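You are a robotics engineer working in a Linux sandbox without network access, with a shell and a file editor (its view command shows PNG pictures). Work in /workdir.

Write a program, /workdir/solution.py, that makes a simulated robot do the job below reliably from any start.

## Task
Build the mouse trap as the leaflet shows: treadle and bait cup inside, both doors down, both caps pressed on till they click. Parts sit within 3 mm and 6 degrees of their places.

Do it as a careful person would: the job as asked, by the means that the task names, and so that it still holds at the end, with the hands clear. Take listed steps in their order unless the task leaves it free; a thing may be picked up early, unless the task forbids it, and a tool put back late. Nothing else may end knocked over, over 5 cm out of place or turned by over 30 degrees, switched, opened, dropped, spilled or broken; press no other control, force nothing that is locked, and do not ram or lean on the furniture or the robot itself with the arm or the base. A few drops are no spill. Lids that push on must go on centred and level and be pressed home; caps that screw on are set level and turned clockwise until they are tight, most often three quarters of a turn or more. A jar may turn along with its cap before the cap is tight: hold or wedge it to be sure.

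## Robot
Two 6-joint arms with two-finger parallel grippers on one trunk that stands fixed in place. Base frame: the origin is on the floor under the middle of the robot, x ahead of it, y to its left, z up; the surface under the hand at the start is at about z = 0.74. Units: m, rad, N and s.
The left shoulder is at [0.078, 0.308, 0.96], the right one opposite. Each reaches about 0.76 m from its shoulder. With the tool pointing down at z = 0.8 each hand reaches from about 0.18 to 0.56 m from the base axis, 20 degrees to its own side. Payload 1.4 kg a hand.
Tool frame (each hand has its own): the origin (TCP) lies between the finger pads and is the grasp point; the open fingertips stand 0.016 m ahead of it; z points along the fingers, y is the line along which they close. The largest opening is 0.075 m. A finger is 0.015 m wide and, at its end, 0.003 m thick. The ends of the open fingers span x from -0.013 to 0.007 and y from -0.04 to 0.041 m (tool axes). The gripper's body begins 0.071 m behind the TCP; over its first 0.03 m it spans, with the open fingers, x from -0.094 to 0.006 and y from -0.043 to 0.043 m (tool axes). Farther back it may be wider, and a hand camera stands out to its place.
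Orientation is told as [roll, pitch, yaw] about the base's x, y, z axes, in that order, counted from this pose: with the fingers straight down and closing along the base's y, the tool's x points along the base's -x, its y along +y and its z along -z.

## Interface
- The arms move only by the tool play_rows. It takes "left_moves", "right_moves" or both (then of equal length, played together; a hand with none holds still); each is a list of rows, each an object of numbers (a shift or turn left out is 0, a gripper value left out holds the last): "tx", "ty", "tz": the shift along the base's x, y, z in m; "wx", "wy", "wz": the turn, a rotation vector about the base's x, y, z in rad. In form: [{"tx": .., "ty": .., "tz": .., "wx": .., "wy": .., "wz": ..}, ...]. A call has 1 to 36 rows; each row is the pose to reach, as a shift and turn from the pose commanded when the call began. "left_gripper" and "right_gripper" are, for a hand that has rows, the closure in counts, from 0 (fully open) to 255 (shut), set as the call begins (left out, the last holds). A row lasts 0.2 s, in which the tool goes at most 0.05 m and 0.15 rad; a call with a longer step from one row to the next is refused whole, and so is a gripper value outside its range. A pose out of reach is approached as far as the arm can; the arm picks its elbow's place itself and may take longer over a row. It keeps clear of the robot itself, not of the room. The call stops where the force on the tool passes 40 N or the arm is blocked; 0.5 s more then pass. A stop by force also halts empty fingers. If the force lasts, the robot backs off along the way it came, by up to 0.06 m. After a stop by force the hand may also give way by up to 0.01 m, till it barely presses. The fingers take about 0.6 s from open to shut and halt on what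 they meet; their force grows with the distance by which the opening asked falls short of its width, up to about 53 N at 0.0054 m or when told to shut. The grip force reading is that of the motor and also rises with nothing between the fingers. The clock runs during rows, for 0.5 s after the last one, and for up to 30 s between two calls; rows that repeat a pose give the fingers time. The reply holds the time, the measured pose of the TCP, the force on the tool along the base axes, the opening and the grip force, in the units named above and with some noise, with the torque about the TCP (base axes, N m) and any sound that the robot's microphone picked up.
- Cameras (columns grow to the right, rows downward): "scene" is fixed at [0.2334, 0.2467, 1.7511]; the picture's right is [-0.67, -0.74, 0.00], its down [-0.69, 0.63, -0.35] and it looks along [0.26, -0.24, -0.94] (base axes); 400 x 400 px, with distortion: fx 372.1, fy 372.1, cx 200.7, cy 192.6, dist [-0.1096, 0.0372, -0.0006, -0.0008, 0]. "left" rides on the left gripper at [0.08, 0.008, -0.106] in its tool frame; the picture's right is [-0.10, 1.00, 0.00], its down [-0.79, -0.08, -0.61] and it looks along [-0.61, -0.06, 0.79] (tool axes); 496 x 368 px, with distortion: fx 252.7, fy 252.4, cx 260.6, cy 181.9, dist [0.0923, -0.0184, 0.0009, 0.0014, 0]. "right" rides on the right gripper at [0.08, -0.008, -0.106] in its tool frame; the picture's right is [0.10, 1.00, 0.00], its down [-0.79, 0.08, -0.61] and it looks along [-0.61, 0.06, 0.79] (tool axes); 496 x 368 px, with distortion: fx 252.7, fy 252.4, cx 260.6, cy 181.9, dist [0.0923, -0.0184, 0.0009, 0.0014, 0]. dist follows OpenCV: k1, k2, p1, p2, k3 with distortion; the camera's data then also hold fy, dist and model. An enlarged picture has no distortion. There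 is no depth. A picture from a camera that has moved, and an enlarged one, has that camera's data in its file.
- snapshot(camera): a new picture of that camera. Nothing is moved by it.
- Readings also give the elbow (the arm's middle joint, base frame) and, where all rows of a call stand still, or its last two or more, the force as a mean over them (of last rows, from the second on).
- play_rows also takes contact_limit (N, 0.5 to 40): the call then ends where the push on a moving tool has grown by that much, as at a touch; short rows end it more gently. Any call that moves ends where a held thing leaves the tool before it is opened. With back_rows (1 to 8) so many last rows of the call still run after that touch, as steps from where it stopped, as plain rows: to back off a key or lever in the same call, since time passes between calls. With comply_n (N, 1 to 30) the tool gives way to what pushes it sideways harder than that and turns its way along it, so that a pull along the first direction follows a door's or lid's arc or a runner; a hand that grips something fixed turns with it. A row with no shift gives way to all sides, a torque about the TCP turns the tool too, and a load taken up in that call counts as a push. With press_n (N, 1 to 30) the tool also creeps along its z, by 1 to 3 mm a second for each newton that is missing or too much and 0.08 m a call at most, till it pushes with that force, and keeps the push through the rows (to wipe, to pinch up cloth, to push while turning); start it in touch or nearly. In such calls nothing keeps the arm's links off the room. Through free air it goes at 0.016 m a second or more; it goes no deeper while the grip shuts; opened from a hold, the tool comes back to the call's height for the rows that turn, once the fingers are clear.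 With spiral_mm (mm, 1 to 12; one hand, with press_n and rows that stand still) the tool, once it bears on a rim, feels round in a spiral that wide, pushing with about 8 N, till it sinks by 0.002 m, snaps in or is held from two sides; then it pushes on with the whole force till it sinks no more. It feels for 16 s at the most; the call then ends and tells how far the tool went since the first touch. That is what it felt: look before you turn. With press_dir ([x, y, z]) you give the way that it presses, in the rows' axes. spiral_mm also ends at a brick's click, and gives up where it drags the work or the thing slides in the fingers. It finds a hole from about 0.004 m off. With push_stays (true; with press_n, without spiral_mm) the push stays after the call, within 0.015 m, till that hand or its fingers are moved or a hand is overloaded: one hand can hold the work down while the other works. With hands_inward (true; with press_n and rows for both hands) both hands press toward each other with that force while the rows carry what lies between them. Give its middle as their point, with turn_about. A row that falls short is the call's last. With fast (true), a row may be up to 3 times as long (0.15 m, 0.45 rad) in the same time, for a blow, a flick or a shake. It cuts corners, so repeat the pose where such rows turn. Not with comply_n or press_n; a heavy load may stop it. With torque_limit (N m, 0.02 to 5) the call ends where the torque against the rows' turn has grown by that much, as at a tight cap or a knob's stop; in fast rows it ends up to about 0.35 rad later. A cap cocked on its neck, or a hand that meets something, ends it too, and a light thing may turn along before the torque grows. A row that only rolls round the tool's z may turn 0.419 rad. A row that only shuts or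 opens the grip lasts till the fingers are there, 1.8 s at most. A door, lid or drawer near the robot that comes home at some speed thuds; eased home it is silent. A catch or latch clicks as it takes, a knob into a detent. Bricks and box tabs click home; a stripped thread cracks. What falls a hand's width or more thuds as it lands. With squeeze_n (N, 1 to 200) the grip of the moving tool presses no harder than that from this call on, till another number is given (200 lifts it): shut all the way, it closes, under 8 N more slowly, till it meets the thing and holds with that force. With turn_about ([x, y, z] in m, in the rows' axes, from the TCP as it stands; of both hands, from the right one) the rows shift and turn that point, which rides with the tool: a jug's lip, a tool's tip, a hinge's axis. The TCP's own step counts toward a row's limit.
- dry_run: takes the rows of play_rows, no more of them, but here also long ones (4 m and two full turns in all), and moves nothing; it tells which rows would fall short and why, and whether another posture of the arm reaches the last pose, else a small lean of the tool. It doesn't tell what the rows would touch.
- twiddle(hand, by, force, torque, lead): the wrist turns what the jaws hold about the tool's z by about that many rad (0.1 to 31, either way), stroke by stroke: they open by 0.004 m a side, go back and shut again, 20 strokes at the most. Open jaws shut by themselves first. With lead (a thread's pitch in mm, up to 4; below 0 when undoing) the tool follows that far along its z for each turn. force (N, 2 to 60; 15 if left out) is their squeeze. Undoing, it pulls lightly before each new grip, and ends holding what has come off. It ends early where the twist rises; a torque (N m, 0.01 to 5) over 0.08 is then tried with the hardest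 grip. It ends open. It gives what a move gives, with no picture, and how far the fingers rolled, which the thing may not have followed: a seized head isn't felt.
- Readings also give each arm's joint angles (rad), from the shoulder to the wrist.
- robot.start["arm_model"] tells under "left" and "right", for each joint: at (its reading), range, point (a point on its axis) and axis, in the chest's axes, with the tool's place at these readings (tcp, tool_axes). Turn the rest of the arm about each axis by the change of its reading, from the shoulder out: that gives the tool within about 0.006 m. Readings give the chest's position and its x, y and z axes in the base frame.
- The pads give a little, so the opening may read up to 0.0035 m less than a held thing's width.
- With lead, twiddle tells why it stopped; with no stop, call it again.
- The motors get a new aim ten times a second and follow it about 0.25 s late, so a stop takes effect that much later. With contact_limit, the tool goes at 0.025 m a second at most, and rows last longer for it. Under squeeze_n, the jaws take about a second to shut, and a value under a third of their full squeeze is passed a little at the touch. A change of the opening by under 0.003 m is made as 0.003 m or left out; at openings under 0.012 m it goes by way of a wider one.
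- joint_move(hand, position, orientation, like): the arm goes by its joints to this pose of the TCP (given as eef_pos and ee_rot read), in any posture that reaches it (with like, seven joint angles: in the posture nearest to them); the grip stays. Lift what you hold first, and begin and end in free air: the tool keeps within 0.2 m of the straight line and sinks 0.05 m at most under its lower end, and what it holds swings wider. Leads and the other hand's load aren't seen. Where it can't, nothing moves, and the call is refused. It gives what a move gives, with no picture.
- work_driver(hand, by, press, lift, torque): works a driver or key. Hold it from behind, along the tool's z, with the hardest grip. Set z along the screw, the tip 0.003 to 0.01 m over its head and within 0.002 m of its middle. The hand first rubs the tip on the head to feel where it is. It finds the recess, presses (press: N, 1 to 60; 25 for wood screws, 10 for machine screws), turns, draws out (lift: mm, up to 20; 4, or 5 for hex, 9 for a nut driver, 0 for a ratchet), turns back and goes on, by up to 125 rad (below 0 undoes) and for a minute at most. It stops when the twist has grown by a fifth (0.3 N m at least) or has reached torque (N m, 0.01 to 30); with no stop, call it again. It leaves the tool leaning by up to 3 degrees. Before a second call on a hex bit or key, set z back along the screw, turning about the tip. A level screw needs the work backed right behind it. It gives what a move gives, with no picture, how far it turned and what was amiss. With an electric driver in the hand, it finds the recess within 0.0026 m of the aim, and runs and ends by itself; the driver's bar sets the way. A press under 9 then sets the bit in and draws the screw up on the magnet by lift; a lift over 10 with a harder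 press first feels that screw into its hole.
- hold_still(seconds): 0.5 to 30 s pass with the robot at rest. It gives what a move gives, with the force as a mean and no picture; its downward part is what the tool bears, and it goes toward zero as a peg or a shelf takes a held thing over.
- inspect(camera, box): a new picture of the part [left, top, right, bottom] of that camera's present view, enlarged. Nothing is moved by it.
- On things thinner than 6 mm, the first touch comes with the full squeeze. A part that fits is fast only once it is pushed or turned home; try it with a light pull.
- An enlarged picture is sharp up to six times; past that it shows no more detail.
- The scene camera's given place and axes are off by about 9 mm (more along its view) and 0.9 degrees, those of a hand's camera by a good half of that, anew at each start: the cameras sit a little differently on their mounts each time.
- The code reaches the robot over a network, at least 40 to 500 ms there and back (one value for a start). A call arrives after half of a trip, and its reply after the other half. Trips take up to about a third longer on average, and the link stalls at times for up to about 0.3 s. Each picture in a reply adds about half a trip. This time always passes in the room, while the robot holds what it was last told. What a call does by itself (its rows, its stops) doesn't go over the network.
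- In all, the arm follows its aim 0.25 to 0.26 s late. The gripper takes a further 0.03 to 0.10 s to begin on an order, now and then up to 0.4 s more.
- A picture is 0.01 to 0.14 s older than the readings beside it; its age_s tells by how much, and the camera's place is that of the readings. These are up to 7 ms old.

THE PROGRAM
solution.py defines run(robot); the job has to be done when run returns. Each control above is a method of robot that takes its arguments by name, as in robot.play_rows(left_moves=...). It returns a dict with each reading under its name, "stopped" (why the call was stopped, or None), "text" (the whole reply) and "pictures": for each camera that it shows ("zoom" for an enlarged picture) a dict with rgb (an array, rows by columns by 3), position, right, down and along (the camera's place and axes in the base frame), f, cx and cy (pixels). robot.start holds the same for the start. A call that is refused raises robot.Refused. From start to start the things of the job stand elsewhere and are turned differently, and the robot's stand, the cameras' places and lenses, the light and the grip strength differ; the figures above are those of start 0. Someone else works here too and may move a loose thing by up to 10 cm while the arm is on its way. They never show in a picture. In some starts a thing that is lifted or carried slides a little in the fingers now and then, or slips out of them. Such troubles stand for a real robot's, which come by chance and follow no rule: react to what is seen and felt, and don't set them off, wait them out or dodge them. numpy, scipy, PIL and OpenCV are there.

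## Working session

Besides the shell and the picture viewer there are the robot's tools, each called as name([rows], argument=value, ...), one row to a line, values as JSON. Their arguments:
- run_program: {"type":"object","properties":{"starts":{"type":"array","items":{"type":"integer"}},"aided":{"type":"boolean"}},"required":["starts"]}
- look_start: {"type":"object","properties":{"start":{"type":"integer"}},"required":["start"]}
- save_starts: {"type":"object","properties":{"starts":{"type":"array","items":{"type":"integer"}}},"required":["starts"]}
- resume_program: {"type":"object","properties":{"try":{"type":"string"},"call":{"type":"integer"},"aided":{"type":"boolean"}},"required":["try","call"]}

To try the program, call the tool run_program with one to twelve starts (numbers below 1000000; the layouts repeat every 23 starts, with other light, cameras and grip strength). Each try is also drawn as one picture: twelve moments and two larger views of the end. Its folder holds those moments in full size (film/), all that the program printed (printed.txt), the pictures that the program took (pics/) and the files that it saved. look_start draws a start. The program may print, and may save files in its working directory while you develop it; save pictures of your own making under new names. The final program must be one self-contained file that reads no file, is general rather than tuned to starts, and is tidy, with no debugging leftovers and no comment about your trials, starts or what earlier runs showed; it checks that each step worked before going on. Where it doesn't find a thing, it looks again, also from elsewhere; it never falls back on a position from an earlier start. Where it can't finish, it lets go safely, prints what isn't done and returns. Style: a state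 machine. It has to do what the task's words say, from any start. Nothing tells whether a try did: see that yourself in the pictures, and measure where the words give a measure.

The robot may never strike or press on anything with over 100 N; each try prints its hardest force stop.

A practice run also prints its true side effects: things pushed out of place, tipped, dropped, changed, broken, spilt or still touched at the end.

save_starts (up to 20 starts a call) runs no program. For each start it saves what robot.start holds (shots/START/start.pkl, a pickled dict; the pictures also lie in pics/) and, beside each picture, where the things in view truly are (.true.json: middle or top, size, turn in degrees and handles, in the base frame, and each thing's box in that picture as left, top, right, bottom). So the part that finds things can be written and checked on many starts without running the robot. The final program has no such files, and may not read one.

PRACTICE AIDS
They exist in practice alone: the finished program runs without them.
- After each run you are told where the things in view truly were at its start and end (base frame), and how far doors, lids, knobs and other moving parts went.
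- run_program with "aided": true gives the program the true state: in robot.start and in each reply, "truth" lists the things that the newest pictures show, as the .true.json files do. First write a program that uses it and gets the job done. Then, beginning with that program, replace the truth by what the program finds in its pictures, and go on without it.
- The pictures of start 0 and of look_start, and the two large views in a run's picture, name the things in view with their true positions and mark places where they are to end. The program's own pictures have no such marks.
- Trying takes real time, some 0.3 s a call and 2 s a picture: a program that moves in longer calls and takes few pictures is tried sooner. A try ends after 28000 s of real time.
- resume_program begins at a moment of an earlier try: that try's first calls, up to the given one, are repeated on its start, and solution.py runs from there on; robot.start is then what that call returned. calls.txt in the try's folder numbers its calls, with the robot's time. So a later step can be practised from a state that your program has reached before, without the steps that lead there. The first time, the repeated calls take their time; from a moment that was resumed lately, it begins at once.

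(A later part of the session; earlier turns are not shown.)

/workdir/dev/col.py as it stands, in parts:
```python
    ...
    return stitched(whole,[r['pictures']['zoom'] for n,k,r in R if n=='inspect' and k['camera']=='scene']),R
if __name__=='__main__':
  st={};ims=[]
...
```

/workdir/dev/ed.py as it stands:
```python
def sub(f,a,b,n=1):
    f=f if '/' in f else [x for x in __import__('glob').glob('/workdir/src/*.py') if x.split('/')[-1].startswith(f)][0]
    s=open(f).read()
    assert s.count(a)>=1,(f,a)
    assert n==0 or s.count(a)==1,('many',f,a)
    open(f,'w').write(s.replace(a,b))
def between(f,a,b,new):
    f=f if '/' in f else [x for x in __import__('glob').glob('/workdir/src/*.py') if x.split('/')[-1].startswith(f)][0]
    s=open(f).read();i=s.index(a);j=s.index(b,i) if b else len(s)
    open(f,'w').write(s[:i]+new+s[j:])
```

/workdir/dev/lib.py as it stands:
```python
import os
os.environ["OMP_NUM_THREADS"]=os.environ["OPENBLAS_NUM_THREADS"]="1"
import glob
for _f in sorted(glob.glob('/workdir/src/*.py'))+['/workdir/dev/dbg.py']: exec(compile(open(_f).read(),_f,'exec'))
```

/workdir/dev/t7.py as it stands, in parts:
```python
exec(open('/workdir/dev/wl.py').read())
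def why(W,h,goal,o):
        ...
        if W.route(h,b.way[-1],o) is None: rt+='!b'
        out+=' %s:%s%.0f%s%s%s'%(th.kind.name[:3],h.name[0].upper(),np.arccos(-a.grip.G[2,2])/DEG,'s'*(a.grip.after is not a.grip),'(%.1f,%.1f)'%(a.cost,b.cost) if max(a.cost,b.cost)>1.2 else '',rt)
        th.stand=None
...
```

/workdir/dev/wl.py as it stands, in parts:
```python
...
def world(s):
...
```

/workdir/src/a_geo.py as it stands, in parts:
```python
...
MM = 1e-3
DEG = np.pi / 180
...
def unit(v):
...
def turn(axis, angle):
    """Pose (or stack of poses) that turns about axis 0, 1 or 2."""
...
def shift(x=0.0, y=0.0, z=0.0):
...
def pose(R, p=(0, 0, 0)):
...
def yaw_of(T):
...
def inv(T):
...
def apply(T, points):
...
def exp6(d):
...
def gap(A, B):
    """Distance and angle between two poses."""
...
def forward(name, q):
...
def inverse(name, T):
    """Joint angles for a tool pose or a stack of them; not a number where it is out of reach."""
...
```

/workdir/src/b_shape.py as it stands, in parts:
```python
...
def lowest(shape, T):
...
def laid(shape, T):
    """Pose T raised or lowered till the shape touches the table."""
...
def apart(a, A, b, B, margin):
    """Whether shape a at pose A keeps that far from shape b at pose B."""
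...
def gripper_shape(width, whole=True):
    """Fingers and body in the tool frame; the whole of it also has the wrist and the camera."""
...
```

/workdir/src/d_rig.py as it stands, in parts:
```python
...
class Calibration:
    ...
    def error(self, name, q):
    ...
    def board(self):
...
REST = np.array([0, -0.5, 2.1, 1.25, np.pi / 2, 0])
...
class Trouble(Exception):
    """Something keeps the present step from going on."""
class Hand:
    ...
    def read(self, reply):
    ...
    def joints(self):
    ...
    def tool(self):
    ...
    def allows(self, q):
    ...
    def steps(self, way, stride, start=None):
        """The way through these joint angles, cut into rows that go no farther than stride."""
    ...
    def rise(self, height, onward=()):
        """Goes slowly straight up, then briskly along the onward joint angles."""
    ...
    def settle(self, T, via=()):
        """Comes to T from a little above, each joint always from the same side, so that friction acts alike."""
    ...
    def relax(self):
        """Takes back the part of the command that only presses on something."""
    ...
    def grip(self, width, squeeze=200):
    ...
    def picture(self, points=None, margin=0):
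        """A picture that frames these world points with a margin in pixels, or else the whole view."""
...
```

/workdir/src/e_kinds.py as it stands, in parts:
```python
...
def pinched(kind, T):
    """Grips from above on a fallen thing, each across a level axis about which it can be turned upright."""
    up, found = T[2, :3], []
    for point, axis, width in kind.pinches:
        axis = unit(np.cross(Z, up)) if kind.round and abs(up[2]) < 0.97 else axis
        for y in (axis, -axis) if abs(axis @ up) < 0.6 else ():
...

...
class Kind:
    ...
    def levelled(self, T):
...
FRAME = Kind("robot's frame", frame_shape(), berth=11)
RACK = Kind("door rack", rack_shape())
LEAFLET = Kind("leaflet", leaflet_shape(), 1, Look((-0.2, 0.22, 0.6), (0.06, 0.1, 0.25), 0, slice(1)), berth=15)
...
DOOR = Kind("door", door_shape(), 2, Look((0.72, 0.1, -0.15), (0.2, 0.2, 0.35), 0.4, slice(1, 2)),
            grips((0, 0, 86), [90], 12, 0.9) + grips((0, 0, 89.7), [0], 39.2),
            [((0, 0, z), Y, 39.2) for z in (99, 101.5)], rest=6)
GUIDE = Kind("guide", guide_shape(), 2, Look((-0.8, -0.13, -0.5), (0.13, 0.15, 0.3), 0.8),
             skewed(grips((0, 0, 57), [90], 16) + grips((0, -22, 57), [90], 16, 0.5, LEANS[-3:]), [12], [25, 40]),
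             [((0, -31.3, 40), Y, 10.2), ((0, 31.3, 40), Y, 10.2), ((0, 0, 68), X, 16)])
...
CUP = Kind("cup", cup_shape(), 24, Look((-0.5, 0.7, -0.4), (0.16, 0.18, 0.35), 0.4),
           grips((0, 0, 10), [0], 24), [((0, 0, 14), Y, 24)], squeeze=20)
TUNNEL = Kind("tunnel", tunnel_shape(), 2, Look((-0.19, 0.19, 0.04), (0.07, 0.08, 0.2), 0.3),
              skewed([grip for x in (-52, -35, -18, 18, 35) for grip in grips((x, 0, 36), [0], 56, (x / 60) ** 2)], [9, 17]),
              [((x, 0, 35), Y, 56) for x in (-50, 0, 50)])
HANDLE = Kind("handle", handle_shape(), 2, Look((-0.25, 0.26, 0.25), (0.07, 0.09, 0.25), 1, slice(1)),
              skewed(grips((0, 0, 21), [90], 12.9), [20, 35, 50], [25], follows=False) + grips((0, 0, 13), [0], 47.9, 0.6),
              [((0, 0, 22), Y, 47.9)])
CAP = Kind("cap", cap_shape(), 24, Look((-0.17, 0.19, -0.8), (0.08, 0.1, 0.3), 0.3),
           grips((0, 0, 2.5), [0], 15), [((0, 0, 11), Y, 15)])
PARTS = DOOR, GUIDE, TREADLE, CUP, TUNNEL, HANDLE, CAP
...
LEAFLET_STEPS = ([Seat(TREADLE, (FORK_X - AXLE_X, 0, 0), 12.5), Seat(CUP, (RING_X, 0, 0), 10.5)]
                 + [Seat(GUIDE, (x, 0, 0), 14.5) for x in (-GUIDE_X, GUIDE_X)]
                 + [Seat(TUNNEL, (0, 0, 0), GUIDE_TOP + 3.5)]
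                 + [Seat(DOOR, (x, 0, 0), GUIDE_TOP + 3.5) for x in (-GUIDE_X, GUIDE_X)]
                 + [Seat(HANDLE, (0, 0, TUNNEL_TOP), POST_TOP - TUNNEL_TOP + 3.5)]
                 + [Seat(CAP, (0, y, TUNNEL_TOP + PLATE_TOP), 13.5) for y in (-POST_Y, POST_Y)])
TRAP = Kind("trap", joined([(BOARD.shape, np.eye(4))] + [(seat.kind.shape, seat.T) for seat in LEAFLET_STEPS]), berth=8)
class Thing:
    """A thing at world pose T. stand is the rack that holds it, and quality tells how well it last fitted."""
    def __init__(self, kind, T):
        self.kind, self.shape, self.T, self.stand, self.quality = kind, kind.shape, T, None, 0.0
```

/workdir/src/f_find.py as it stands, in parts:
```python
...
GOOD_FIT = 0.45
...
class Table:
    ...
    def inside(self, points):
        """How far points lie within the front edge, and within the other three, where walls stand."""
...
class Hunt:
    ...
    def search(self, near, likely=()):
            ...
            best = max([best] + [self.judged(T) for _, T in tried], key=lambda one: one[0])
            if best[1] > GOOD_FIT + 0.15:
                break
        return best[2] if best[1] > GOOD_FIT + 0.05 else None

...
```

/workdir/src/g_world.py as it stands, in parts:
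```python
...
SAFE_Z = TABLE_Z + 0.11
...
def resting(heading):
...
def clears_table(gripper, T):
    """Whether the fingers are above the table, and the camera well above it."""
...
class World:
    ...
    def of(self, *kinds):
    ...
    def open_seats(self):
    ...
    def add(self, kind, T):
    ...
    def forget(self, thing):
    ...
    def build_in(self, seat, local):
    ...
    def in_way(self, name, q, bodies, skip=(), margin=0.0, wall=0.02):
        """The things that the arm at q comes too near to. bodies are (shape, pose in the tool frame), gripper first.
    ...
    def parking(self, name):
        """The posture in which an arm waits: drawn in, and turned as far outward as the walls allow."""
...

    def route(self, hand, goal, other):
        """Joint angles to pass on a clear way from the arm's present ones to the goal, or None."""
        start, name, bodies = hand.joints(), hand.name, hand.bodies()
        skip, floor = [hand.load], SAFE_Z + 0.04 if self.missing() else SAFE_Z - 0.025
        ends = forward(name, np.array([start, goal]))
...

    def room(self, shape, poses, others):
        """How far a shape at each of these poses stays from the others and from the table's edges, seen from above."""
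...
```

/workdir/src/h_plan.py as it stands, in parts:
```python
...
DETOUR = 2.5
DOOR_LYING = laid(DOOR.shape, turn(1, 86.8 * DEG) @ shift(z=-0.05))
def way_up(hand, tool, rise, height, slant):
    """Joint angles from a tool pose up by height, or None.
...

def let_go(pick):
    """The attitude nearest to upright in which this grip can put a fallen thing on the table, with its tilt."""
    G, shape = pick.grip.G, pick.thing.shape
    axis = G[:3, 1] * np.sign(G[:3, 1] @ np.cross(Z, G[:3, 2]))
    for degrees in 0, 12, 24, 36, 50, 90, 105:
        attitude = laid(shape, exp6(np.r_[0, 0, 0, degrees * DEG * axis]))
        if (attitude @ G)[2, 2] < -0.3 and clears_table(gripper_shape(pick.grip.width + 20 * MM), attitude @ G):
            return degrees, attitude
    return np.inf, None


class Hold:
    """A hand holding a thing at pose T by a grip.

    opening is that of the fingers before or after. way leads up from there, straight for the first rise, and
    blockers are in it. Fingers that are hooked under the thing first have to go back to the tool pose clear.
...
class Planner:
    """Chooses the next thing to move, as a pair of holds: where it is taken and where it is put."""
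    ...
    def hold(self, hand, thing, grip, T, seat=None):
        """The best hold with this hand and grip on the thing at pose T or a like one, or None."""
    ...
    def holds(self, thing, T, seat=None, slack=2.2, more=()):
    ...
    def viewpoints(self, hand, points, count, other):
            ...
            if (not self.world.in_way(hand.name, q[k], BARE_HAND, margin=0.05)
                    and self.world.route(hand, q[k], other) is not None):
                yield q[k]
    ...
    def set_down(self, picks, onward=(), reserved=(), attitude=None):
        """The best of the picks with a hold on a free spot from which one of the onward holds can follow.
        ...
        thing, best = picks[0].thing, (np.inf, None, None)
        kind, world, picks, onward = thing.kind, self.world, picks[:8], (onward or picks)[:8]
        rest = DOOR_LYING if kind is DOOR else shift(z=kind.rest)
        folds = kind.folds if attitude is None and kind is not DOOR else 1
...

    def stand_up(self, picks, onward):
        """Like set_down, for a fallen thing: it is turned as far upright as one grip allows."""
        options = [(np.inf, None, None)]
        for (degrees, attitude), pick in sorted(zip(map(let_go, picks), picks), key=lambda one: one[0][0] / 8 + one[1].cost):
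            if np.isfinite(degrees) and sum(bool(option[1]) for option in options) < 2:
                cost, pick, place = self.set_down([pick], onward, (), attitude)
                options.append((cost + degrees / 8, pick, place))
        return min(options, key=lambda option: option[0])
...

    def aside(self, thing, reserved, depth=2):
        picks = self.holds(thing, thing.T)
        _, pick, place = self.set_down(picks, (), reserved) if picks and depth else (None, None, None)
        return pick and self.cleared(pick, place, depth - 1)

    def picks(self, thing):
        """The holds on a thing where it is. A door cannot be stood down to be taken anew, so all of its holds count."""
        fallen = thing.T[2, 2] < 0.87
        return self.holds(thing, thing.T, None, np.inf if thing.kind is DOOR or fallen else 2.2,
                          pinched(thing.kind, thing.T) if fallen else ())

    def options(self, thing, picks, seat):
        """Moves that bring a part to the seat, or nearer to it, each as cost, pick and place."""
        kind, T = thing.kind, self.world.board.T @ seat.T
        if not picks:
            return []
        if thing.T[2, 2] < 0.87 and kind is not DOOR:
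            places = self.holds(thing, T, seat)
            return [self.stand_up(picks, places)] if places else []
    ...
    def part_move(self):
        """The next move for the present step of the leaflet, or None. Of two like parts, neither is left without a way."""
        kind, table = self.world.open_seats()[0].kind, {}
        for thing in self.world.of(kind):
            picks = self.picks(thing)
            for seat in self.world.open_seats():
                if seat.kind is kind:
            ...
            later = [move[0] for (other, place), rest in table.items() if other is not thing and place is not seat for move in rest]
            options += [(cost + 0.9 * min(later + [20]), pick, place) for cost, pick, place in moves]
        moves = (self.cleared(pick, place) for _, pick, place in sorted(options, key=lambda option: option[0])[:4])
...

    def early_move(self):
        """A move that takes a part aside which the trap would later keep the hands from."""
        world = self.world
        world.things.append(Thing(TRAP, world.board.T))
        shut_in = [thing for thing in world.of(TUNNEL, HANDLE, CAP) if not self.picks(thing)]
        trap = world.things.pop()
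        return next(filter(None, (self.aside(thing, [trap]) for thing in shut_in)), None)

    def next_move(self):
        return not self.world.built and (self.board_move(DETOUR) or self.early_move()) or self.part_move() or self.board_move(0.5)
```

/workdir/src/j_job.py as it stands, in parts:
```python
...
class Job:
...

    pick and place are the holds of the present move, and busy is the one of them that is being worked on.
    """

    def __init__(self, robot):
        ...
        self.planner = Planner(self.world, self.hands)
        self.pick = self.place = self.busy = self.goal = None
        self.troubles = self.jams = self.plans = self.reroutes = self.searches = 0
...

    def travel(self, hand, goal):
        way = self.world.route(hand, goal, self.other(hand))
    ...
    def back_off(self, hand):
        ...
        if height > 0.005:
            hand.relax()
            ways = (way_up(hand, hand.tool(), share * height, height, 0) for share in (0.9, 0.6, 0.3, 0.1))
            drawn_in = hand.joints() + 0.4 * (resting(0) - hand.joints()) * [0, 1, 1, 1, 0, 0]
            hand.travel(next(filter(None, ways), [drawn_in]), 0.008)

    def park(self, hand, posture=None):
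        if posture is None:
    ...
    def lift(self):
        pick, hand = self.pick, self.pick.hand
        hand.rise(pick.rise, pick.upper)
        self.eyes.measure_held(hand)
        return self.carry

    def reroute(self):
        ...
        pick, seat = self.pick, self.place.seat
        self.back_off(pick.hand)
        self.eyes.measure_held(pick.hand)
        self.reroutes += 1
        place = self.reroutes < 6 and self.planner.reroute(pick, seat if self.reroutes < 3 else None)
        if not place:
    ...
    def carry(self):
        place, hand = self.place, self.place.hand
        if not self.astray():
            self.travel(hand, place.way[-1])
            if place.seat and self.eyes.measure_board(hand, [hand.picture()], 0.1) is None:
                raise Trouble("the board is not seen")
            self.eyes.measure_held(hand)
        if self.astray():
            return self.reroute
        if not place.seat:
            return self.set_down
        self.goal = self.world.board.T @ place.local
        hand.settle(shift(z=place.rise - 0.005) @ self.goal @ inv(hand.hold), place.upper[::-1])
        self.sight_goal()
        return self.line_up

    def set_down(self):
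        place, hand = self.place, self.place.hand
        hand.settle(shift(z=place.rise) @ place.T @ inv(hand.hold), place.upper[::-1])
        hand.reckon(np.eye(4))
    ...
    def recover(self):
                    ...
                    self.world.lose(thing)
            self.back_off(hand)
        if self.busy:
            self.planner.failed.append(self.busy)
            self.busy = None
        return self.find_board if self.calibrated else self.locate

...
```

```bash
cd /workdir; cat dev/dbg.py; cat > dev/t11.py <<'E'
import pickle,sys,numpy as np
def load(run):
    import glob
    f=open(glob.glob(f'/workdir/runs/*{run}/log.pks')[0],'rb');out=[]
    while True:
        try:
            n,k,r=pickle.load(f)
            if isinstance(r,dict): r['pictures']={}
            out.append((n,k,r))
        except EOFError: return out
run,kind,a,b=sys.argv[1],sys.argv[2],int(sys.argv[3]),int(sys.argv[4])
L=load(run);last=None
for i in range(a,min(b,len(L))):
    n,k,r=L[i]
    if not isinstance(r,dict): continue
    s=[(t['name'],np.round(t['centre'],3).tolist(),np.round(t['size'],3).tolist()) for t in r.get('truth') or [] if kind in t['name']]
    if s and s!=last: print(i,r.get('time'),s);last=s
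E
python dev/t11.py 021_start57 cap 146 200 | cut -c1-200 | head -8; echo; python dev/t11.py 021_start54 cap 704 760| cut -c1-200 | head; echo;  python dev/t11.py 021_start56 cap 602 660| cut -c1-200 | head; echo; python dev/t11.py 021_start54 cup 226 280| cut -c1-200 | head -5;  python dev/t11.py 021_start57 cup 343 400| cut -c1-200 | head -5; grep -E "^\[1(4[5-9]|5[01]) " runs/021_start57/notes.txt | cut -c1-150
```

```text
import pickle,glob,sys,os,time
np.set_printoptions(precision=4,suppress=True,linewidth=170)
def draw(view,items,scale=1.0,flip=True,gain=1.5):
    im=cv2.resize(np.clip(view.rgb[:,:,::-1]*float(gain),0,255).astype(np.uint8),None,fx=scale,fy=scale,interpolation=cv2.INTER_CUBIC)
    for k,it in enumerate(items):
        shape,T=it[:2];others=it[2] if len(it)>2 else ()
        i,X,uv,n,rim=outline(view,shape,T,others)
        for p,m in zip((uv+0.5)*scale-0.5,n):
            t=np.array([-m[1],m[0]])*1.0
            cv2.line(im,tuple(np.rint((p-t)*16).astype(int).tolist()),tuple(np.rint((p+t)*16).astype(int).tolist()),[(255,0,255),(255,255,0),(0,0,255),(0,255,255)][k%4],1,cv2.LINE_AA,4)
    return np.ascontiguousarray(im[::-1,::-1]) if flip else im
def sheet(ims,name,n=3,labels=None):
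    h=max(i.shape[0] for i in ims);w=max(i.shape[1] for i in ims)
    ims=[cv2.copyMakeBorder(i,0,h-i.shape[0],0,w-i.shape[1],cv2.BORDER_CONSTANT) for i in ims]
    if labels is not None:
        for i,l in zip(ims,labels): cv2.putText(i,str(l),(4,16),0,0.5,(0,255,255),1,cv2.LINE_AA)
    while len(ims)%n: ims.append(ims[0]*0)
    cv2.imwrite(name,np.vstack([np.hstack(ims[k:k+n]) for k in range(0,len(ims),n)]))
def truepose(t):
    n=t['name'].split()[-1]
    return flat(t['centre'][0],t['centre'][1],0.754 if n=='board' else 0.746 if n=='door' else 0.74,np.radians(t['yaw']))
def records(run):
    f=open(os.path.join(run if run.startswith('/') else '/workdir/runs/'+run,'log.pks'),'rb')
    while True:
        try: name,k,r=pickle.load(f)
        except Exception: return
        if isinstance(r,dict):
            for p in r.get('pictures',{}).values(): p['rgb']=cv2.imdecode(np.frombuffer(p['rgb'],np.uint8),1)
        yield name,k,r
def mmdeg(T):
    d = log6(T) if np.ndim(T) == 2 else T
    return '(%.2f %.2f %.2f | %.2f %.2f %.2f)' % (*(d[:3] / MM), *(d[3:] / DEG))
def fits(run,kind=None,tag=None):
    K={k.name:k for k in PARTS+(BOARD,LEAFLET,RACK)};out=[];cache={}
    for f in sorted(glob.glob('/workdir/runs/*'+run+'/fits.pkl')):
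      for d in pickle.load(open(f,'rb')):
        if kind and d['kind']!=kind or tag and d['tag'] not in tag: continue
        d['view']=View(dict(rgb=cv2.imdecode(np.frombuffer(d['png'],np.uint8),1),f=d['f'],cx=d['centre'][0]+.5,cy=d['centre'][1]+.5,right=X,down=Y,along=Z,position=X));d['views']=[d['view']]
        def sh(r):
            if isinstance(r,str): return K[r].shape
            if r[0]=='gripper': return gripper_shape(r[1],False)
            key=(f,len(r[1]))
            if key not in cache: cache[key]=joined([(BOARD.shape,np.eye(4))]+[(K[n].shape,T) for n,T in r[1]])
            return cache[key]
        d['screens']=[(sh(r),T,g) for r,T,g in d['screens']];out.append(d)
    return out
146 274.7 [('push cap', [0.465, -0.1, 0.748], [0.015, 0.015, 0.016]), ('push cap', [0.348, 0.102, 0.748], [0.015, 0.015, 0.016])]
148 278.9 [('push cap', [0.465, -0.101, 0.748], [0.015, 0.015, 0.016]), ('push cap', [0.348, 0.102, 0.748], [0.015, 0.015, 0.016])]
149 282.7 [('push cap', [0.453, -0.108, 0.857], [0.015, 0.015, 0.016]), ('push cap', [0.348, 0.102, 0.748], [0.015, 0.015, 0.016])]
151 286.7 [('push cap', [0.488, -0.327, 0.751], [0.015, 0.015, 0.016]), ('push cap', [0.348, 0.102, 0.748], [0.015, 0.015, 0.016])]
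152 288.0 [('push cap', [0.488, -0.327, 0.748], [0.015, 0.015, 0.016]), ('push cap', [0.348, 0.102, 0.748], [0.015, 0.015, 0.016])]
157 None [('push cap', [0.348, 0.102, 0.748], [0.015, 0.015, 0.016])]
162 None [('push cap', [0.488, -0.327, 0.748], [0.015, 0.015, 0.016]), ('push cap', [0.348, 0.102, 0.748], [0.015, 0.015, 0.016])]
163 None [('push cap', [0.348, 0.102, 0.748], [0.015, 0.015, 0.016])]

704 1043.2 [('push cap', [0.402, -0.023, 0.872], [0.015, 0.015, 0.016]), ('push cap', [0.35, 0.151, 0.748], [0.015, 0.015, 0.016])]
707 1046.0 [('push cap', [0.405, -0.022, 0.864], [0.015, 0.015, 0.016]), ('push cap', [0.35, 0.151, 0.748], [0.015, 0.015, 0.016])]
708 1047.3 [('push cap', [0.17, -0.239, 0.132], [0.015, 0.015, 0.016]), ('push cap', [0.35, 0.151, 0.748], [0.015, 0.015, 0.016])]
709 1049.7 [('push cap', [0.143, -0.354, 0.007], [0.015, 0.015, 0.016]), ('push cap', [0.35, 0.151, 0.748], [0.015, 0.015, 0.016])]
741 None [('push cap', [0.35, 0.151, 0.748], [0.015, 0.015, 0.016])]

602 738.1 [('push cap', [0.175, -0.27, 0.748], [0.015, 0.015, 0.016]), ('push cap', [0.255, -0.141, 0.748], [0.015, 0.015, 0.016])]
603 741.5 [('push cap', [0.175, -0.27, 0.748], [0.015, 0.015, 0.016]), ('push cap', [0.25, -0.156, 0.858], [0.015, 0.015, 0.016])]
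605 743.8 [('push cap', [0.175, -0.27, 0.748], [0.015, 0.015, 0.016]), ('push cap', [0.297, -0.162, 0.895], [0.015, 0.015, 0.016])]
606 744.9 [('push cap', [0.175, -0.27, 0.748], [0.015, 0.015, 0.016]), ('push cap', [0.075, 0.112, 0.148], [0.015, 0.015, 0.016])]
607 747.3 [('push cap', [0.175, -0.27, 0.748], [0.015, 0.015, 0.016]), ('push cap', [0.026, 0.472, 0.007], [0.015, 0.015, 0.016])]
625 None [('push cap', [0.175, -0.27, 0.748], [0.015, 0.015, 0.016])]

226 None [('bait cup', [0.445, -0.154, 0.864], [0.024, 0.024, 0.024])]
227 382.3 [('bait cup', [0.449, -0.108, 0.867], [0.024, 0.024, 0.024])]
228 383.6 [('bait cup', [0.449, -0.108, 0.766], [0.024, 0.024, 0.024])]
343 None [('bait cup', [0.421, -0.03, 0.864], [0.024, 0.024, 0.024])]
345 627.1 [('bait cup', [0.425, -0.027, 0.855], [0.024, 0.024, 0.024])]
346 628.9 [('bait cup', [0.429, -0.022, 0.77], [0.024, 0.024, 0.024])]
[147 276s]  descend 1.5 (1.71 0.19 1.49 | 0.09 -0.11 -0.10) lags [-0.5, 1.0, 2.0, 1.4, 1.1, 1.0, 1.5, 1.5] F [-0.7, 0.0, 0.5]
[148 279s]  grip 0.0 -> 13.8
[148 279s] LIFT cpu 42
[150 283s]  held #28 q0.75 n40 d(0.99 0.12 1.27 | -0.12 0.20 -0.03) sd(0.6 0.2 0.6|0.7 0.5 0.8) w13.8  truth[-1.3  9.7 -1. ] yaw-5
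[150 283s] CARRY cpu 42
[151 287s] STOP stopped in row 10 (right hand): the held thing left the tool; the commanded pose is now the measured one
[151 287s] EXTRA {'heard': 'thud'}
[151 287s] TROUBLE the cap has slipped out of the fingers
[151 287s] RECOVER cpu 42
[151 287s]  forget cap
```

```bash
cd /workdir; python -c "import mujoco" 2>&1 | tail -1; cat > dev/p1.py <<'E'
from ed import *
sub('f_','return best[2] if best[1] > GOOD_FIT + 0.05 else None','return best[2] if best[0] > 40 and best[1] > GOOD_FIT + 0.05 else None')
sub('f_','            if best[1] > GOOD_FIT + 0.15:','            if best[0] > 40 and best[1] > GOOD_FIT + 0.15:')
# ---- world
sub('g_','''    def room(self, shape, poses, others):''','''    def lowered(self, hand, way):
        """The same way with the load only just above what stands under it, so that it cannot fall far."""
        tools, bodies = forward(hand.name, np.array(hand.steps(way, 0.02))), hand.bodies()
        floors = tools[:, 2, 3].copy()
        for k, T in enumerate(tools[:-1]):
            for q in inverse(hand.name, np.array([shift(z=-depth) @ T for depth in np.arange(0.01, 0.2, 0.01)])):
                if not hand.allows(q) or self.in_way(hand.name, q, bodies, [hand.load], 0.014):
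                    break
                floors[k] -= 0.01
        rows = np.arange(len(tools))
        ramps = floors - 0.02 * np.maximum(np.abs(rows[:, None] - rows) - 1, 0)
        tools[:, 2, 3] = np.minimum(tools[:, 2, 3], ramps.max(1))
        return inverse(hand.name, tools)

    def on_board(self, thing):
        return not apart(thing.shape, thing.T, TRAP.shape, self.board.T, 2 * MM)

    def room(self, shape, poses, others):''')
sub('g_','''    def route(self, hand, goal, other):
        """Joint angles to pass on a clear way from the arm's present ones to the goal, or None."""
        start, name, bodies = hand.joints(), hand.name, hand.bodies()
''','''    def route(self, hand, start, goal, other):
        """Joint angles to pass on a clear way from start to goal, or None."""
        name, bodies = hand.name, hand.bodies()
''')
sub('h_','self.world.route(hand, q[k], other) is not None','self.world.route(hand, hand.joints(), q[k], other) is not None')
E
cd dev; python p1.py; grep -n "route(" ../src/*.py t7.py
```

```text
../src/g_world.py:111:    def route(self, hand, start, goal, other):
../src/h_plan.py:152:                    and self.world.route(hand, hand.joints(), q[k], other) is not None):
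../src/h_plan.py:255:    def reroute(self, pick, seat):
../src/j_job.py:58:        way = self.world.route(hand, goal, self.other(hand))
../src/j_job.py:325:    def reroute(self):
../src/j_job.py:331:        place = self.reroutes < 6 and self.planner.reroute(pick, seat if self.reroutes < 3 else None)
../src/j_job.py:486:                    place = self.planner.reroute(self.pick, None) or self.pick
t7.py:17:        if W.route(h,a.way[-1],o) is None: rt+='!a'
t7.py:19:        if W.route(h,b.way[-1],o) is None: rt+='!b'
```

```bash
cd /workdir; grep -c "" runs/019*/notes.txt | head -3; grep -H -E "forget|WITHDRAW" runs/019*/notes.txt runs/02*/notes.txt | grep -v -E "forget (board)" | awk '{print $1,$4,$5}' | sed -E 's/runs\///; s/\/notes.txt//' | awk '{c[$1]=$0} END{}' ; for f in runs/01[5-9]*/notes.txt runs/02*/notes.txt; do awk -v f=$f '/MOVE/{if(prev && !grasped) print f, prevline; prev=1; grasped=0; prevline=$0} /GRASP/{grasped=1}' $f; done | sed -E 's/runs\///; s/\/notes.txt//' | cut -c1-130
```

```text
runs/019_start47/notes.txt:583
runs/019_start48/notes.txt:593
runs/019_start49/notes.txt:543
018_start48 [333 532s] MOVE tunnel left lean 48 w56 cost 3.1 1.6 [0.5974 0.3947] -> seat
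018_start52 [340 603s] MOVE tunnel left lean 12 w56 cost 0.4 0.6 [0.5082 0.2941] -> seat
021_start58 [331 411s] MOVE guide left lean 12 w16 cost 0.3 0.3 [0.3937 0.2936] -> seat
021_start59 [1415 1796s] MOVE guide right lean 12 w16 cost 0.3 0.0 [0.3475 0.0781] -> [0.35 0.05]
021_start59 [1633 2122s] MOVE tunnel left lean 39 w56 cost 2.1 0.9 [0.6278 0.3766] -> seat
```

```bash
cd /workdir; cat > dev/p1.py <<'E'
from ed import *
between('j_','    def travel(self, hand, goal):','    def park(self','''    def route(self, hand, start, goal):
        way = self.world.route(hand, start, goal, self.other(hand))
        if way is None:
            raise Trouble("there is no clear way")
        return way

    def travel(self, hand, goal):
        hand.travel(self.route(hand, hand.joints(), goal), 0.04)

    def way_out(self, hand):
        """Joint angles that take the hand, with what it holds, up above all that stands on the table."""
        height = SAFE_Z + 0.02 - min(lowest(shape, hand.tool() @ at) for shape, at in hand.bodies())
        if height < 0.005:
            return [hand.joints()]
        ways = (way_up(hand, hand.tool(), share * height, height, 0) for share in (0.9, 0.6, 0.3, 0.1))
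        return next(filter(None, ways), [hand.joints() + 0.4 * (resting(0) - hand.joints()) * [0, 1, 1, 1, 0, 0]])

    def back_off(self, hand):
        if np.abs(self.way_out(hand)[-1] - hand.joints()).max() > 0.001:
            hand.relax()
            hand.travel(self.way_out(hand), 0.008)

    def bring(self, place, way_out):
        """Takes the load from here, by the way out, to above its place, as low as the things under it allow."""
        hand = place.hand
        way = [*way_out, *self.route(hand, way_out[-1], place.upper[-1]), *([] if place.seat else place.way[:-6:-1])]
        hand.travel(self.world.lowered(hand, way), 0.022)

''')
sub('j_','''        hand.rise(pick.rise, pick.upper)
        self.eyes.measure_held(hand)
        return self.carry''','''        hand.rise(pick.rise)
        self.eyes.measure_held(hand)
        self.exit = pick.upper
        return self.carry''')
sub('j_','''        self.back_off(pick.hand)
        self.eyes.measure_held(pick.hand)
        self.reroutes += 1''','''        self.eyes.measure_held(pick.hand)
        self.exit = self.way_out(pick.hand)
        self.reroutes += 1''')
sub('j_','''        if not self.astray():
            self.travel(hand, place.way[-1])
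            if place.seat and self.eyes.measure_board(hand, [hand.picture()], 0.1) is None:
                raise Trouble("the board is not seen")
            self.eyes.measure_held(hand)
        if self.astray():
            return self.reroute
        if not place.seat:
            return self.set_down
''','''        if self.astray():
            return self.reroute
        self.bring(place, self.exit)
        if not place.seat:
            return self.set_down
        if self.eyes.measure_board(hand, [hand.picture()], 0.1) is None:
            raise Trouble("the board is not seen")
        self.eyes.measure_held(hand)
        if self.astray():
            return self.reroute
''')
sub('j_','hand.settle(shift(z=place.rise) @ place.T @ inv(hand.hold), place.upper[::-1])','hand.settle(shift(z=place.rise) @ place.T @ inv(hand.hold))')
sub('j_','''                    self.back_off(hand)
                    place = self.planner.reroute(self.pick, None) or self.pick
                    self.travel(hand, place.way[-1])
                    hand.settle(shift(z=place.rise) @ place.T @ place.grip.G, place.upper[::-1])
''','''                    hand.relax()
                    self.bring(self.planner.reroute(self.pick, None) or self.pick, self.way_out(hand))
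''')
sub('j_','self.pick = self.place = self.busy = self.goal = None','self.pick = self.place = self.busy = self.goal = self.exit = None')
sub('j_','''and busy is the one of them that is being worked on.
''','''and busy is the one of them that is being worked on.
    exit is the way on which the load leaves where it is, and goal is its seat as the hand's camera sees it.
''')
sub('g_',"tools, bodies = forward(hand.name, np.array(hand.steps(way, 0.02))), hand.bodies()","tools, bodies = forward(hand.name, np.array(hand.steps(way, 0.02, hand.joints()))), hand.bodies()")
sub('g_','''        floors = tools[:, 2, 3].copy()
        for k, T in enumerate(tools[:-1]):''','''        floors = tools[:, 2, 3].copy()
        for k, T in enumerate(tools[1:-1], 1):''')

# ---- planner
between('h_','def let_go(pick):','class Hold:','''def let_go(pick):
    """The attitude nearest to upright in which this grip can put a fallen thing on the table, with its tilt.

    If it cannot turn the thing, that is the attitude in which it was taken.
    """
    G, shape = pick.grip.G, pick.thing.shape
    axis = G[:3, 1] * np.sign(G[:3, 1] @ np.cross(Z, G[:3, 2]))
    for degrees in 0, 12, 24, 36, 50, 90, 105:
        attitude = laid(shape, exp6(np.r_[0, 0, 0, degrees * DEG * axis]))
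        if (attitude @ G)[2, 2] < -0.3 and clears_table(gripper_shape(pick.grip.width + 20 * MM), attitude @ G):
            return degrees, attitude
    return 130, laid(shape, pose(pick.T[:3, :3]))


''')
sub('h_','''    def stand_up(self, picks, onward):
        """Like set_down, for a fallen thing: it is turned as far upright as one grip allows."""
        options = [(np.inf, None, None)]
        for (degrees, attitude), pick in sorted(zip(map(let_go, picks), picks), key=lambda one: one[0][0] / 8 + one[1].cost):
            if np.isfinite(degrees) and sum(bool(option[1]) for option in options) < 2:
                cost, pick, place = self.set_down([pick], onward, (), attitude)
''','''    def stand_up(self, picks, onward=(), reserved=()):
        """Like set_down, for a fallen thing: it is turned as far upright as one grip allows."""
        options = [(np.inf, None, None)]
        for (degrees, attitude), pick in sorted(zip(map(let_go, picks), picks), key=lambda one: one[0][0] / 8 + one[1].cost):
            if sum(bool(option[1]) for option in options) < 2:
                cost, pick, place = self.set_down([pick], onward, reserved, attitude)
''')
sub('h_','''        kind, world, picks, onward = thing.kind, self.world, picks[:8], (onward or picks)[:8]
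''','''        kind, world, picks = thing.kind, self.world, picks[:8]
        onward = onward[:8] or (picks if attitude is None else [])
''')
E
cd dev; python p1.py
```

```text
(no output)
```

```bash
cd /workdir; cat > dev/p1.py <<'E'
from ed import *
sub('h_','''        kind, world, picks = thing.kind, self.world, picks[:8]
        onward = onward[:8] or (picks if attitude is None else [])
''','''        kind, world, picks, onward = thing.kind, self.world, picks[:8], (onward or picks)[:8]
''')
between('h_','    def aside(self, thing, reserved, depth=2):','    def options(self','''    def aside(self, thing, reserved, depth=2):
        """A move that takes a part to a free spot, clear of the reserved things, or None."""
        picks = self.picks(thing) if depth else []
        if not picks:
            return None
        if thing.fallen():
            seat = next(seat for seat in self.world.open_seats() if seat.kind is thing.kind)
            _, pick, place = self.stand_up(picks, self.holds(thing, self.world.board.T @ seat.T, seat), reserved)
        else:
            _, pick, place = self.set_down(picks, (), reserved)
        return pick and self.cleared(pick, place, depth - 1)

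    def picks(self, thing):
        """The holds on a thing where it is. A door cannot be stood down to be taken anew, so all of its holds count."""
        return self.holds(thing, thing.T, None, np.inf if thing.kind is DOOR or thing.fallen() else 2.2,
                          pinched(thing.kind, thing.T) if thing.fallen() else ())

''')
sub('h_','if thing.T[2, 2] < 0.87 and kind is not DOOR:','if thing.fallen() and kind is not DOOR:')
sub('e_','''self.quality = kind, kind.shape, T, None, 0.0''','''self.quality = kind, kind.shape, T, None, 0.0

    def fallen(self):
        return self.T[2, 2] < 0.87''')
sub('h_','''            options += [(cost + 0.9 * min(later + [20]), pick, place) for cost, pick, place in moves]''',
'''            later = 0.9 * min(later + [20]) - 100 * self.world.on_board(thing)
            options += [(cost + later, pick, place) for cost, pick, place in moves]''')
sub('h_','''        """The next move for the present step of the leaflet, or None. Of two like parts, neither is left without a way."""
''','''        """The next move for the present step of the leaflet, or None.

        Of two like parts, one that lies on the board goes first, and neither is left without a way.
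        """
''')
between('h_','    def early_move(self):','',
'''    def early_move(self):
        """A move that takes a later part aside which lies on the board, or which the trap would keep the hands from."""
        world, trap = self.world, Thing(TRAP, self.world.board.T)
        later = [thing for thing in world.of(GUIDE, CUP, TUNNEL, HANDLE, CAP)
                 if thing.kind is not world.open_seats()[0].kind and gap(thing.T, trap.T)[0] < 0.25]
        world.things.append(trap)
        awkward = [thing for thing in later
                   if world.on_board(thing) or thing.kind not in (GUIDE, CUP) and not self.picks(thing)]
        world.things.remove(trap)
        return next(filter(None, (self.aside(thing, [trap]) for thing in awkward)), None)

    def next_move(self):
        first = not self.world.built and not any(map(self.world.on_board, self.world.of(*PARTS))) and self.board_move(DETOUR)
        return first or self.early_move() or self.part_move() or self.board_move(0.5)
''')
sub('e_','axis = unit(np.cross(Z, up)) if kind.round and abs(up[2]) < 0.97 else axis','axis = unit(np.cross(Z, up)) if kind.round and axis is Y and abs(up[2]) < 0.97 else axis')
sub('e_','[((0, 0, 14), Y, 24)]','[((0, 0, 14), Y, 24), ((0, 0, 12), Z, 24)]')
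sub('e_','[((0, 0, 11), Y, 15)]','[((0, 0, 11), Y, 15), ((0, 0, 8), Z, 16)]')
sub('e_','[((0, 0, 22), Y, 47.9)]','[((0, 0, 22), Y, 47.9), ((0, 0, 32), Z, 12.9)]')
sub('e_','''each across a level axis about which it can be turned upright."""''','''each across an axis that is about level."""''')
E
cd dev; python p1.py; cat > t12.py <<'E'
# offline planner with drops: t12.py KIND N layouts...
exec(open('/workdir/dev/wl.py').read())
kindname,N=sys.argv[1],int(sys.argv[2]);S=[int(a) for a in sys.argv[3:]] or range(23)
def stable(kind):
    hull=ConvexHull(kind.shape.hull);com=kind.shape.skin.mean(0);out=[]
    eq=np.unique(hull.equations.round(3),axis=0)
    for e in eq:
        foot=com-(e[:3]@com+e[3])*e[:3]
        if (hull.equations[:,:3]@foot+hull.equations[:,3]).max()<3e-4:
            P=kind.shape.hull[np.abs(kind.shape.hull@e[:3]+e[3])<6e-4];P=P-P.mean(0);sv=np.linalg.svd(P)[1] if len(P)>2 else [0,0]
            if sv[1]/np.sqrt(len(P))>0.0019: out.append(-e[:3])
    return out
def rest_pose(kind,xy,rng,W,up=None):
    ups=[u for u in stable(kind) if u[2]<0.9] if kind is not DOOR else [DOOR_LYING[2,:3]]
    if kind is TUNNEL: ups=[Z]
    if kind is GUIDE: ups=[X]
    up=ups[rng.integers(len(ups))] if up is None else up
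    R=turn(2,rng.uniform(0,7))@pose(Rotation.align_vectors([Z],[up])[0].as_matrix())
    for r in np.arange(0,0.2,0.004):
        for a in rng.uniform(0,7,6):
            T=laid(kind.shape,shift(xy[0]+r*np.cos(a),xy[1]+r*np.sin(a))@R@shift(*-kind.shape.middle))
            if all(apart(kind.shape,T,o.shape,o.T,0.5*MM) for o in W.things) and min(v.min() for v in W.table.inside(apply(T,kind.shape.hull)))>0.005 and apart(kind.shape,T,TRAP.shape,W.board.T,0.5*MM): return T
def topple(kind,T):
    if kind is DOOR: return T
    if T[2,2]>0.8: return kind.levelled(T)
    ups=stable(kind);up=max(ups,key=lambda u:u@T[2,:3])
    if kind.round and abs(T[2,2])<0.5: up=unit(T[2,:3]*[1,1,0])
    return laid(kind.shape,T@pose(Rotation.align_vectors([T[2,:3]],[up])[0].as_matrix()))
def step(W,hands,P,cal,drop=None):
    for x in hands: x.q=REST.copy();x.load=None
    mv=P.next_move()
    if not mv: return None
    a,b=mv;th=a.thing;h=a.hand;o=[x for x in hands if x is not h][0];o.q=W.parking(o.name)
    rt='';h.width=a.opening
    if W.route(h,h.joints(),a.way[-1],o) is None: rt+='!a'
    h.q=a.way[-5]-cal.error(h.name,a.way[-5]);h.load=th;h.hold=inv(a.grip.after.G);h.width=a.grip.width
    way=W.route(h,a.way[-1],b.way[-1],o);low=None
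    if way is None: rt+='!b'
    else:
        low=forward(h.name,W.lowered(h,[*a.upper,*way,*([] if b.seat else b.way[:-6:-1])]))@h.hold
        if not np.isfinite(low).all(): rt+='!nan'
        if W.table.inside(low[:,:3,3])[0].min()<0.01: rt+='!edge'
        if kindname=='none': rt+='h%.0f'%(np.median([lowest(th.shape,T) for T in low])*1000-740)
    out=' %s:%s%.0f%s%s'%(th.kind.name[:3],h.name[0].upper(),np.arccos(-a.grip.G[2,2])/DEG,'(%.1f,%.1f)'%(a.cost,b.cost) if max(a.cost,b.cost)>2.5 else '',rt)
    th.stand=None
    if drop is not None and th.kind.name==kindname and low is not None:
        W.forget(th);T=rest_pose(th.kind,apply(low[drop.integers(len(low))],th.shape.middle),drop,W);W.add(th.kind,T)
        return out+' DROP[%.2f %.2f up%s]'%(*T[:2,3],T[2,:3].round(0).astype(int))
    if b.seat: W.forget(th); W.build_in(b.seat,b.local)
    else:
        out+='>'
        if th is W.board: th.T=b.T;P.board_moves+=1
        else: th.T=topple(th.kind,b.T)
    return out
def clone(W,hands):
    V=copy(W);V.things=[copy(t) for t in W.things];V.built=dict(W.built)
    m={id(a):b for a,b in zip(W.things,V.things)}
    for t in V.things: t.stand=t.stand and m[id(t.stand)]
    V.board,V.frame=m[id(W.board)],m[id(W.frame)];return V,Planner(V,hands)
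def cached(s):
    f=f'/workdir/dev/sv/{s}.{kindname}.state'
    W,hands,P,cal=world(s)
    if os.path.exists(f):
        things,built=pickle.load(open(f,'rb'));W.things=[W.frame];KK={**K,'door rack':RACK}
        for n,T in things:
            if n!='door rack':
                th=W.add(KK[n],T)
                if n=='board': W.board=th
        for k,T in built: W.build_in(LEAFLET_STEPS[k],T)
        return W,hands,P,cal
    while W.open_seats()[0].kind.name!=kindname:
        if not step(W,hands,P,cal): return None
    pickle.dump(([(t.kind.name,t.T) for t in W.things[1:] if t.kind is not RACK or True],[(LEAFLET_STEPS.index(st),T) for st,T in W.built.items()]),open(f,'wb'))
    return W,hands,P,cal
if __name__=='__main__':
  for s in S:
    t0=time.time()
    if kindname=='none':
        W,hands,P,cal=world(s);out='';n=0
        while W.open_seats() and n<25:
            r=step(W,hands,P,cal);n+=1
            if not r: out+=' STUCK';break
            out+=r
        print(s,'%.0fs'%(time.time()-t0),out,flush=True);continue
    c=cached(s)
    if not c: print(s,'no start');continue
    W0,hands,P0,cal=c
    for k in range(N):
        t0=time.time();W,P=clone(W0,hands);rng=np.random.default_rng(s*100+k);out='';n=0;dropped=False
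        which=k%2 if kindname in('door','guide','cap') else 0;nb=len(W.built)
        while W.open_seats() and W.open_seats()[0].kind.name==kindname:
            r=step(W,hands,P,cal,rng if not dropped and len(W.built)-nb==which else None);n+=1
            if not r or n>9:
                out+=' STUCK';pickle.dump(([(t.kind.name,t.T) for t in W.things[1:]],[(LEAFLET_STEPS.index(st),T) for st,T in W.built.items()]),open(f'/workdir/dev/sv/stuck_{kindname}_{s}_{k}.pkl','wb'));break
            dropped|='DROP' in r;out+=r
        print(s,k,'%.0fs'%(time.time()-t0),out,flush=True)
E
(python t12.py none 0 0 1 2 20 > a.txt 2>&1 &) ; python t12.py door 2 3 4 5 ; cat a.txt
```

```text
3 0 25s  doo:R12 DROP[0.64 -0.17 up[-1  0  0]] doo:R12 STUCK
3 1 25s  doo:R12 doo:R24 DROP[0.42 -0.29 up[-1  0  0]] STUCK
4 0 18s  doo:R24 DROP[0.53 -0.20 up[-1  0  0]] doo:R63 doo:R24
4 1 18s  doo:R24 doo:R24 DROP[0.58 -0.29 up[-1  0  0]] STUCK
5 0 77s  doo:R0 DROP[0.27 -0.20 up[-1  0  0]] doo:R12 doo:R136> doo:L63
5 1 63s  doo:R0 doo:R24 DROP[0.49 0.00 up[-1  0  0]] STUCK
0 123s  tre:L12h40> cup:R12h60> boa:L30h20> tre:L12h60 cup:R12h61 gui:L12h21 gui:L36h24 tun:L24h41 doo:R24h111 doo:R24h87 han:R12h73 cap:R12h48 cap:R24h88
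1 123s  han:R12h20> boa:L30h19> tre:L36h20> tre:L24h36 cup:L12h30 gui:L12h63 gui:L36h40 tun:L21h24 doo:R24h110 doo:R24h111 han:R12h53 cap:R12h119 cap:R24h120
2 130s  han:R12h19> boa:R30h39> tre:R0h36 cup:R12h36 gui:L24h33 gui:R46h70 tun:L39h24 doo:R24h108 doo:R24h81 han:R12h90 cap:R12h62 cap:R12h52
```

```bash
cd /workdir/dev; cat a.txt; cat > t13.py <<'E'
import sys;sys.argv=[sys.argv[0],'door','0']+sys.argv[1:]
src=open('/workdir/dev/t12.py').read().replace("if __name__=='__main__':","if 0:");exec(src)
pin=pinched(DOOR,DOOR_LYING)
def slean(g):
    G=g.G;return np.degrees(np.arctan2(G[2,0],-G[2,2]))*-1
for s in S:
    c=cached(s)
    if not c: print(s,'none');continue
    W,hands,P,cal=c;th=W.of(DOOR)[0];line=f'{s} B[%.2f %.2f %.0f]'%(*W.board.T[:2,3],yaw_of(W.board.T)/DEG)
    for h in hands: h.q=REST.copy();h.load=None;h.sees_foot=lambda g:True
    for seat in W.open_seats()[:2]:
        T=W.board.T@seat.T;r={}
        for g in pin+[g for g in DOOR.grips if g.width>0.03]:
            l=slean(g)
            if abs(l)>70: continue
            key=('piv' if g in DOOR.grips else 'neg' if l<0 else 'pos')
            for h in hands:
                ho=P.hold(h,th,g,T,seat)
                if ho: r.setdefault(key,set()).add(h.name[0].upper())
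        line+='  | '+' '.join('%s:%s'%(k,''.join(sorted(r.get(k,'-')))) for k in('neg','pos','piv'))
    print(line,flush=True)
E
(python t13.py 0 1 2 3 4 5 6 7 8 9 10 11 > a.txt 2>&1 &) ; timeout 570 python t13.py 12 13 14 15 16 17 19 20 21 22 > b.txt 2>&1; cat a.txt b.txt
```

```text
0 123s  tre:L12h40> cup:R12h60> boa:L30h20> tre:L12h60 cup:R12h61 gui:L12h21 gui:L36h24 tun:L24h41 doo:R24h111 doo:R24h87 han:R12h73 cap:R12h48 cap:R24h88
1 123s  han:R12h20> boa:L30h19> tre:L36h20> tre:L24h36 cup:L12h30 gui:L12h63 gui:L36h40 tun:L21h24 doo:R24h110 doo:R24h111 han:R12h53 cap:R12h119 cap:R24h120
2 130s  han:R12h19> boa:R30h39> tre:R0h36 cup:R12h36 gui:L24h33 gui:R46h70 tun:L39h24 doo:R24h108 doo:R24h81 han:R12h90 cap:R12h62 cap:R12h52
0 B[0.40 -0.05 -89]  | neg:- pos:LR piv:LR  | neg:R pos:LR piv:LR
1 B[0.42 -0.02 97]  | neg:R pos:LR piv:LR  | neg:- pos:LR piv:LR
2 B[0.40 -0.17 -93]  | neg:R pos:LR piv:LR  | neg:R pos:R piv:R
3 B[0.35 0.03 91]  | neg:R pos:LR piv:LR  | neg:L pos:LR piv:LR
4 B[0.44 -0.11 84]  | neg:R pos:LR piv:R  | neg:- pos:LR piv:LR
5 B[0.38 -0.07 -103]  | neg:L pos:LR piv:LR  | neg:R pos:LR piv:LR
6 B[0.40 -0.05 -90]  | neg:- pos:LR piv:LR  | neg:R pos:LR piv:LR
7 B[0.46 -0.32 -139]  | neg:- pos:R piv:R  | neg:R pos:R piv:R
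8 B[0.45 0.00 121]  | neg:- pos:L piv:L  | neg:- pos:L piv:L
9 B[0.40 -0.05 85]  | neg:R pos:LR piv:LR  | neg:L pos:LR piv:LR
12 B[0.40 -0.02 -85]  | neg:- pos:LR piv:LR  | neg:R pos:LR piv:LR
13 B[0.35 0.05 87]  | neg:- pos:LR piv:LR  | neg:L pos:LR piv:LR
14 B[0.42 -0.07 -84]  | neg:R pos:LR piv:LR  | neg:R pos:LR piv:LR
15 B[0.32 0.00 94]  | neg:R pos:LR piv:LR  | neg:- pos:LR piv:LR
16 B[0.40 -0.07 84]  | neg:R pos:LR piv:LR  | neg:L pos:LR piv:LR
17 B[0.42 -0.10 -83]  | neg:R pos:LR piv:LR  | neg:R pos:LR piv:LR
19 B[0.42 -0.17 86]  | neg:- pos:- piv:R  | neg:R pos:LR piv:LR
20 B[0.40 -0.02 -86]  | neg:- pos:LR piv:LR  | neg:R pos:LR piv:LR
21 B[0.40 -0.15 -89]  | neg:R pos:LR piv:LR  | neg:R pos:LR piv:LR
22 B[0.40 -0.05 86]  | neg:R pos:LR piv:LR  | neg:L pos:LR piv:LR
```

```bash
cd /workdir; grep -E "MOVE door|grip 0.0|LIFT" runs/019_start50/notes.txt | tail -n 22 | cut -c1-120; sed -n 490,500p runs/019_start50/calls.txt | cut -c1-160; cat dev/x_look.py
```

```text
[442 533s]  grip 0.0 -> 11.0
[442 533s] LIFT cpu 46
[496 577s] MOVE door right lean 50 w39 cost 0.5 0.5 [ 0.5019 -0.3486] -> [0.475  0.2432]
[514 632s]  grip 0.0 -> 38.7
[514 632s] LIFT cpu 106
[573 684s] MOVE door left lean 48 w39 cost 0.9 0.9 [0.4706 0.2316] -> seat
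[607 760s] MOVE door left lean 61 w39 cost 1.0 1.2 [0.4719 0.227 ] -> seat
[626 790s]  grip 0.0 -> 38.7
[626 790s] LIFT cpu 155
[768 929s] MOVE door left lean 50 w39 cost 2.5 1.1 [0.4714 0.2337] -> seat
[785 988s]  grip 0.0 -> 38.7
[785 988s] LIFT cpu 297
[890 1081s] MOVE door left lean 62 w39 cost 1.2 6.0 [0.4811 0.2298] -> seat
[908 1134s]  grip 0.0 -> 38.7
[908 1134s] LIFT cpu 349
[963 1178s] MOVE door left lean 63 w39 cost 1.4 6.2 [0.4465 0.2007] -> seat
[981 1232s]  grip 0.0 -> 38.7
[981 1232s] LIFT cpu 461
[1082 1314s] MOVE door left lean 62 w39 cost 1.1 10.4 [0.45   0.1999] -> seat
[1102 1373s]  grip 0.0 -> 38.7
[1102 1373s] LIFT cpu 508
[1126 1413s]  grip 0.0 -> 0.0
490 578.2 s inspect
491 578.3 s inspect
492 578.4 s inspect
493 578.5 s inspect
494 578.6 s inspect
495 578.7 s inspect
496 578.9 s inspect
497 611.2 s play_rows
498 614.6 s play_rows
499 614.7 s inspect
500 618.0 s play_rows

def run(robot):
    cal = Calibration(np.eye(4))
    q = np.delete(robot.start["left_joint angles"], 2)
    whole = robot.snapshot(camera="scene")["pictures"]["scene"]
    v = View(whole); uv = v.pixels(apply(inv(v.T), np.array([0.39, 0.02, 0.82])))
    z = robot.inspect(camera="scene", box=[int(uv[0]-45), int(uv[1]-45), int(uv[0]+45), int(uv[1]+45)])["pictures"]["zoom"]
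    cv2.imwrite('a.png', z['rgb'][:, :, ::-1])
    st = dict(robot.start); st['pictures'] = {n: robot.snapshot(camera=n)["pictures"][n] for n in SIDE}
    robot.start = st
    h = Hand(robot, 'right', cal)
    for k, T in enumerate([tool_pose((0.28, -0.22, 0.87), 1.1, 0.6), tool_pose((0.22, -0.12, 0.93), 0.8, 0.3)]):
        try:
            h.travel([h.solve(shift(z=0.08) @ T), h.solve(T)], 0.03)
            cv2.imwrite('b%d.png' % k, h.picture().rgb[::-1, ::-1, ::-1])
        except Exception as e: print(e)
```

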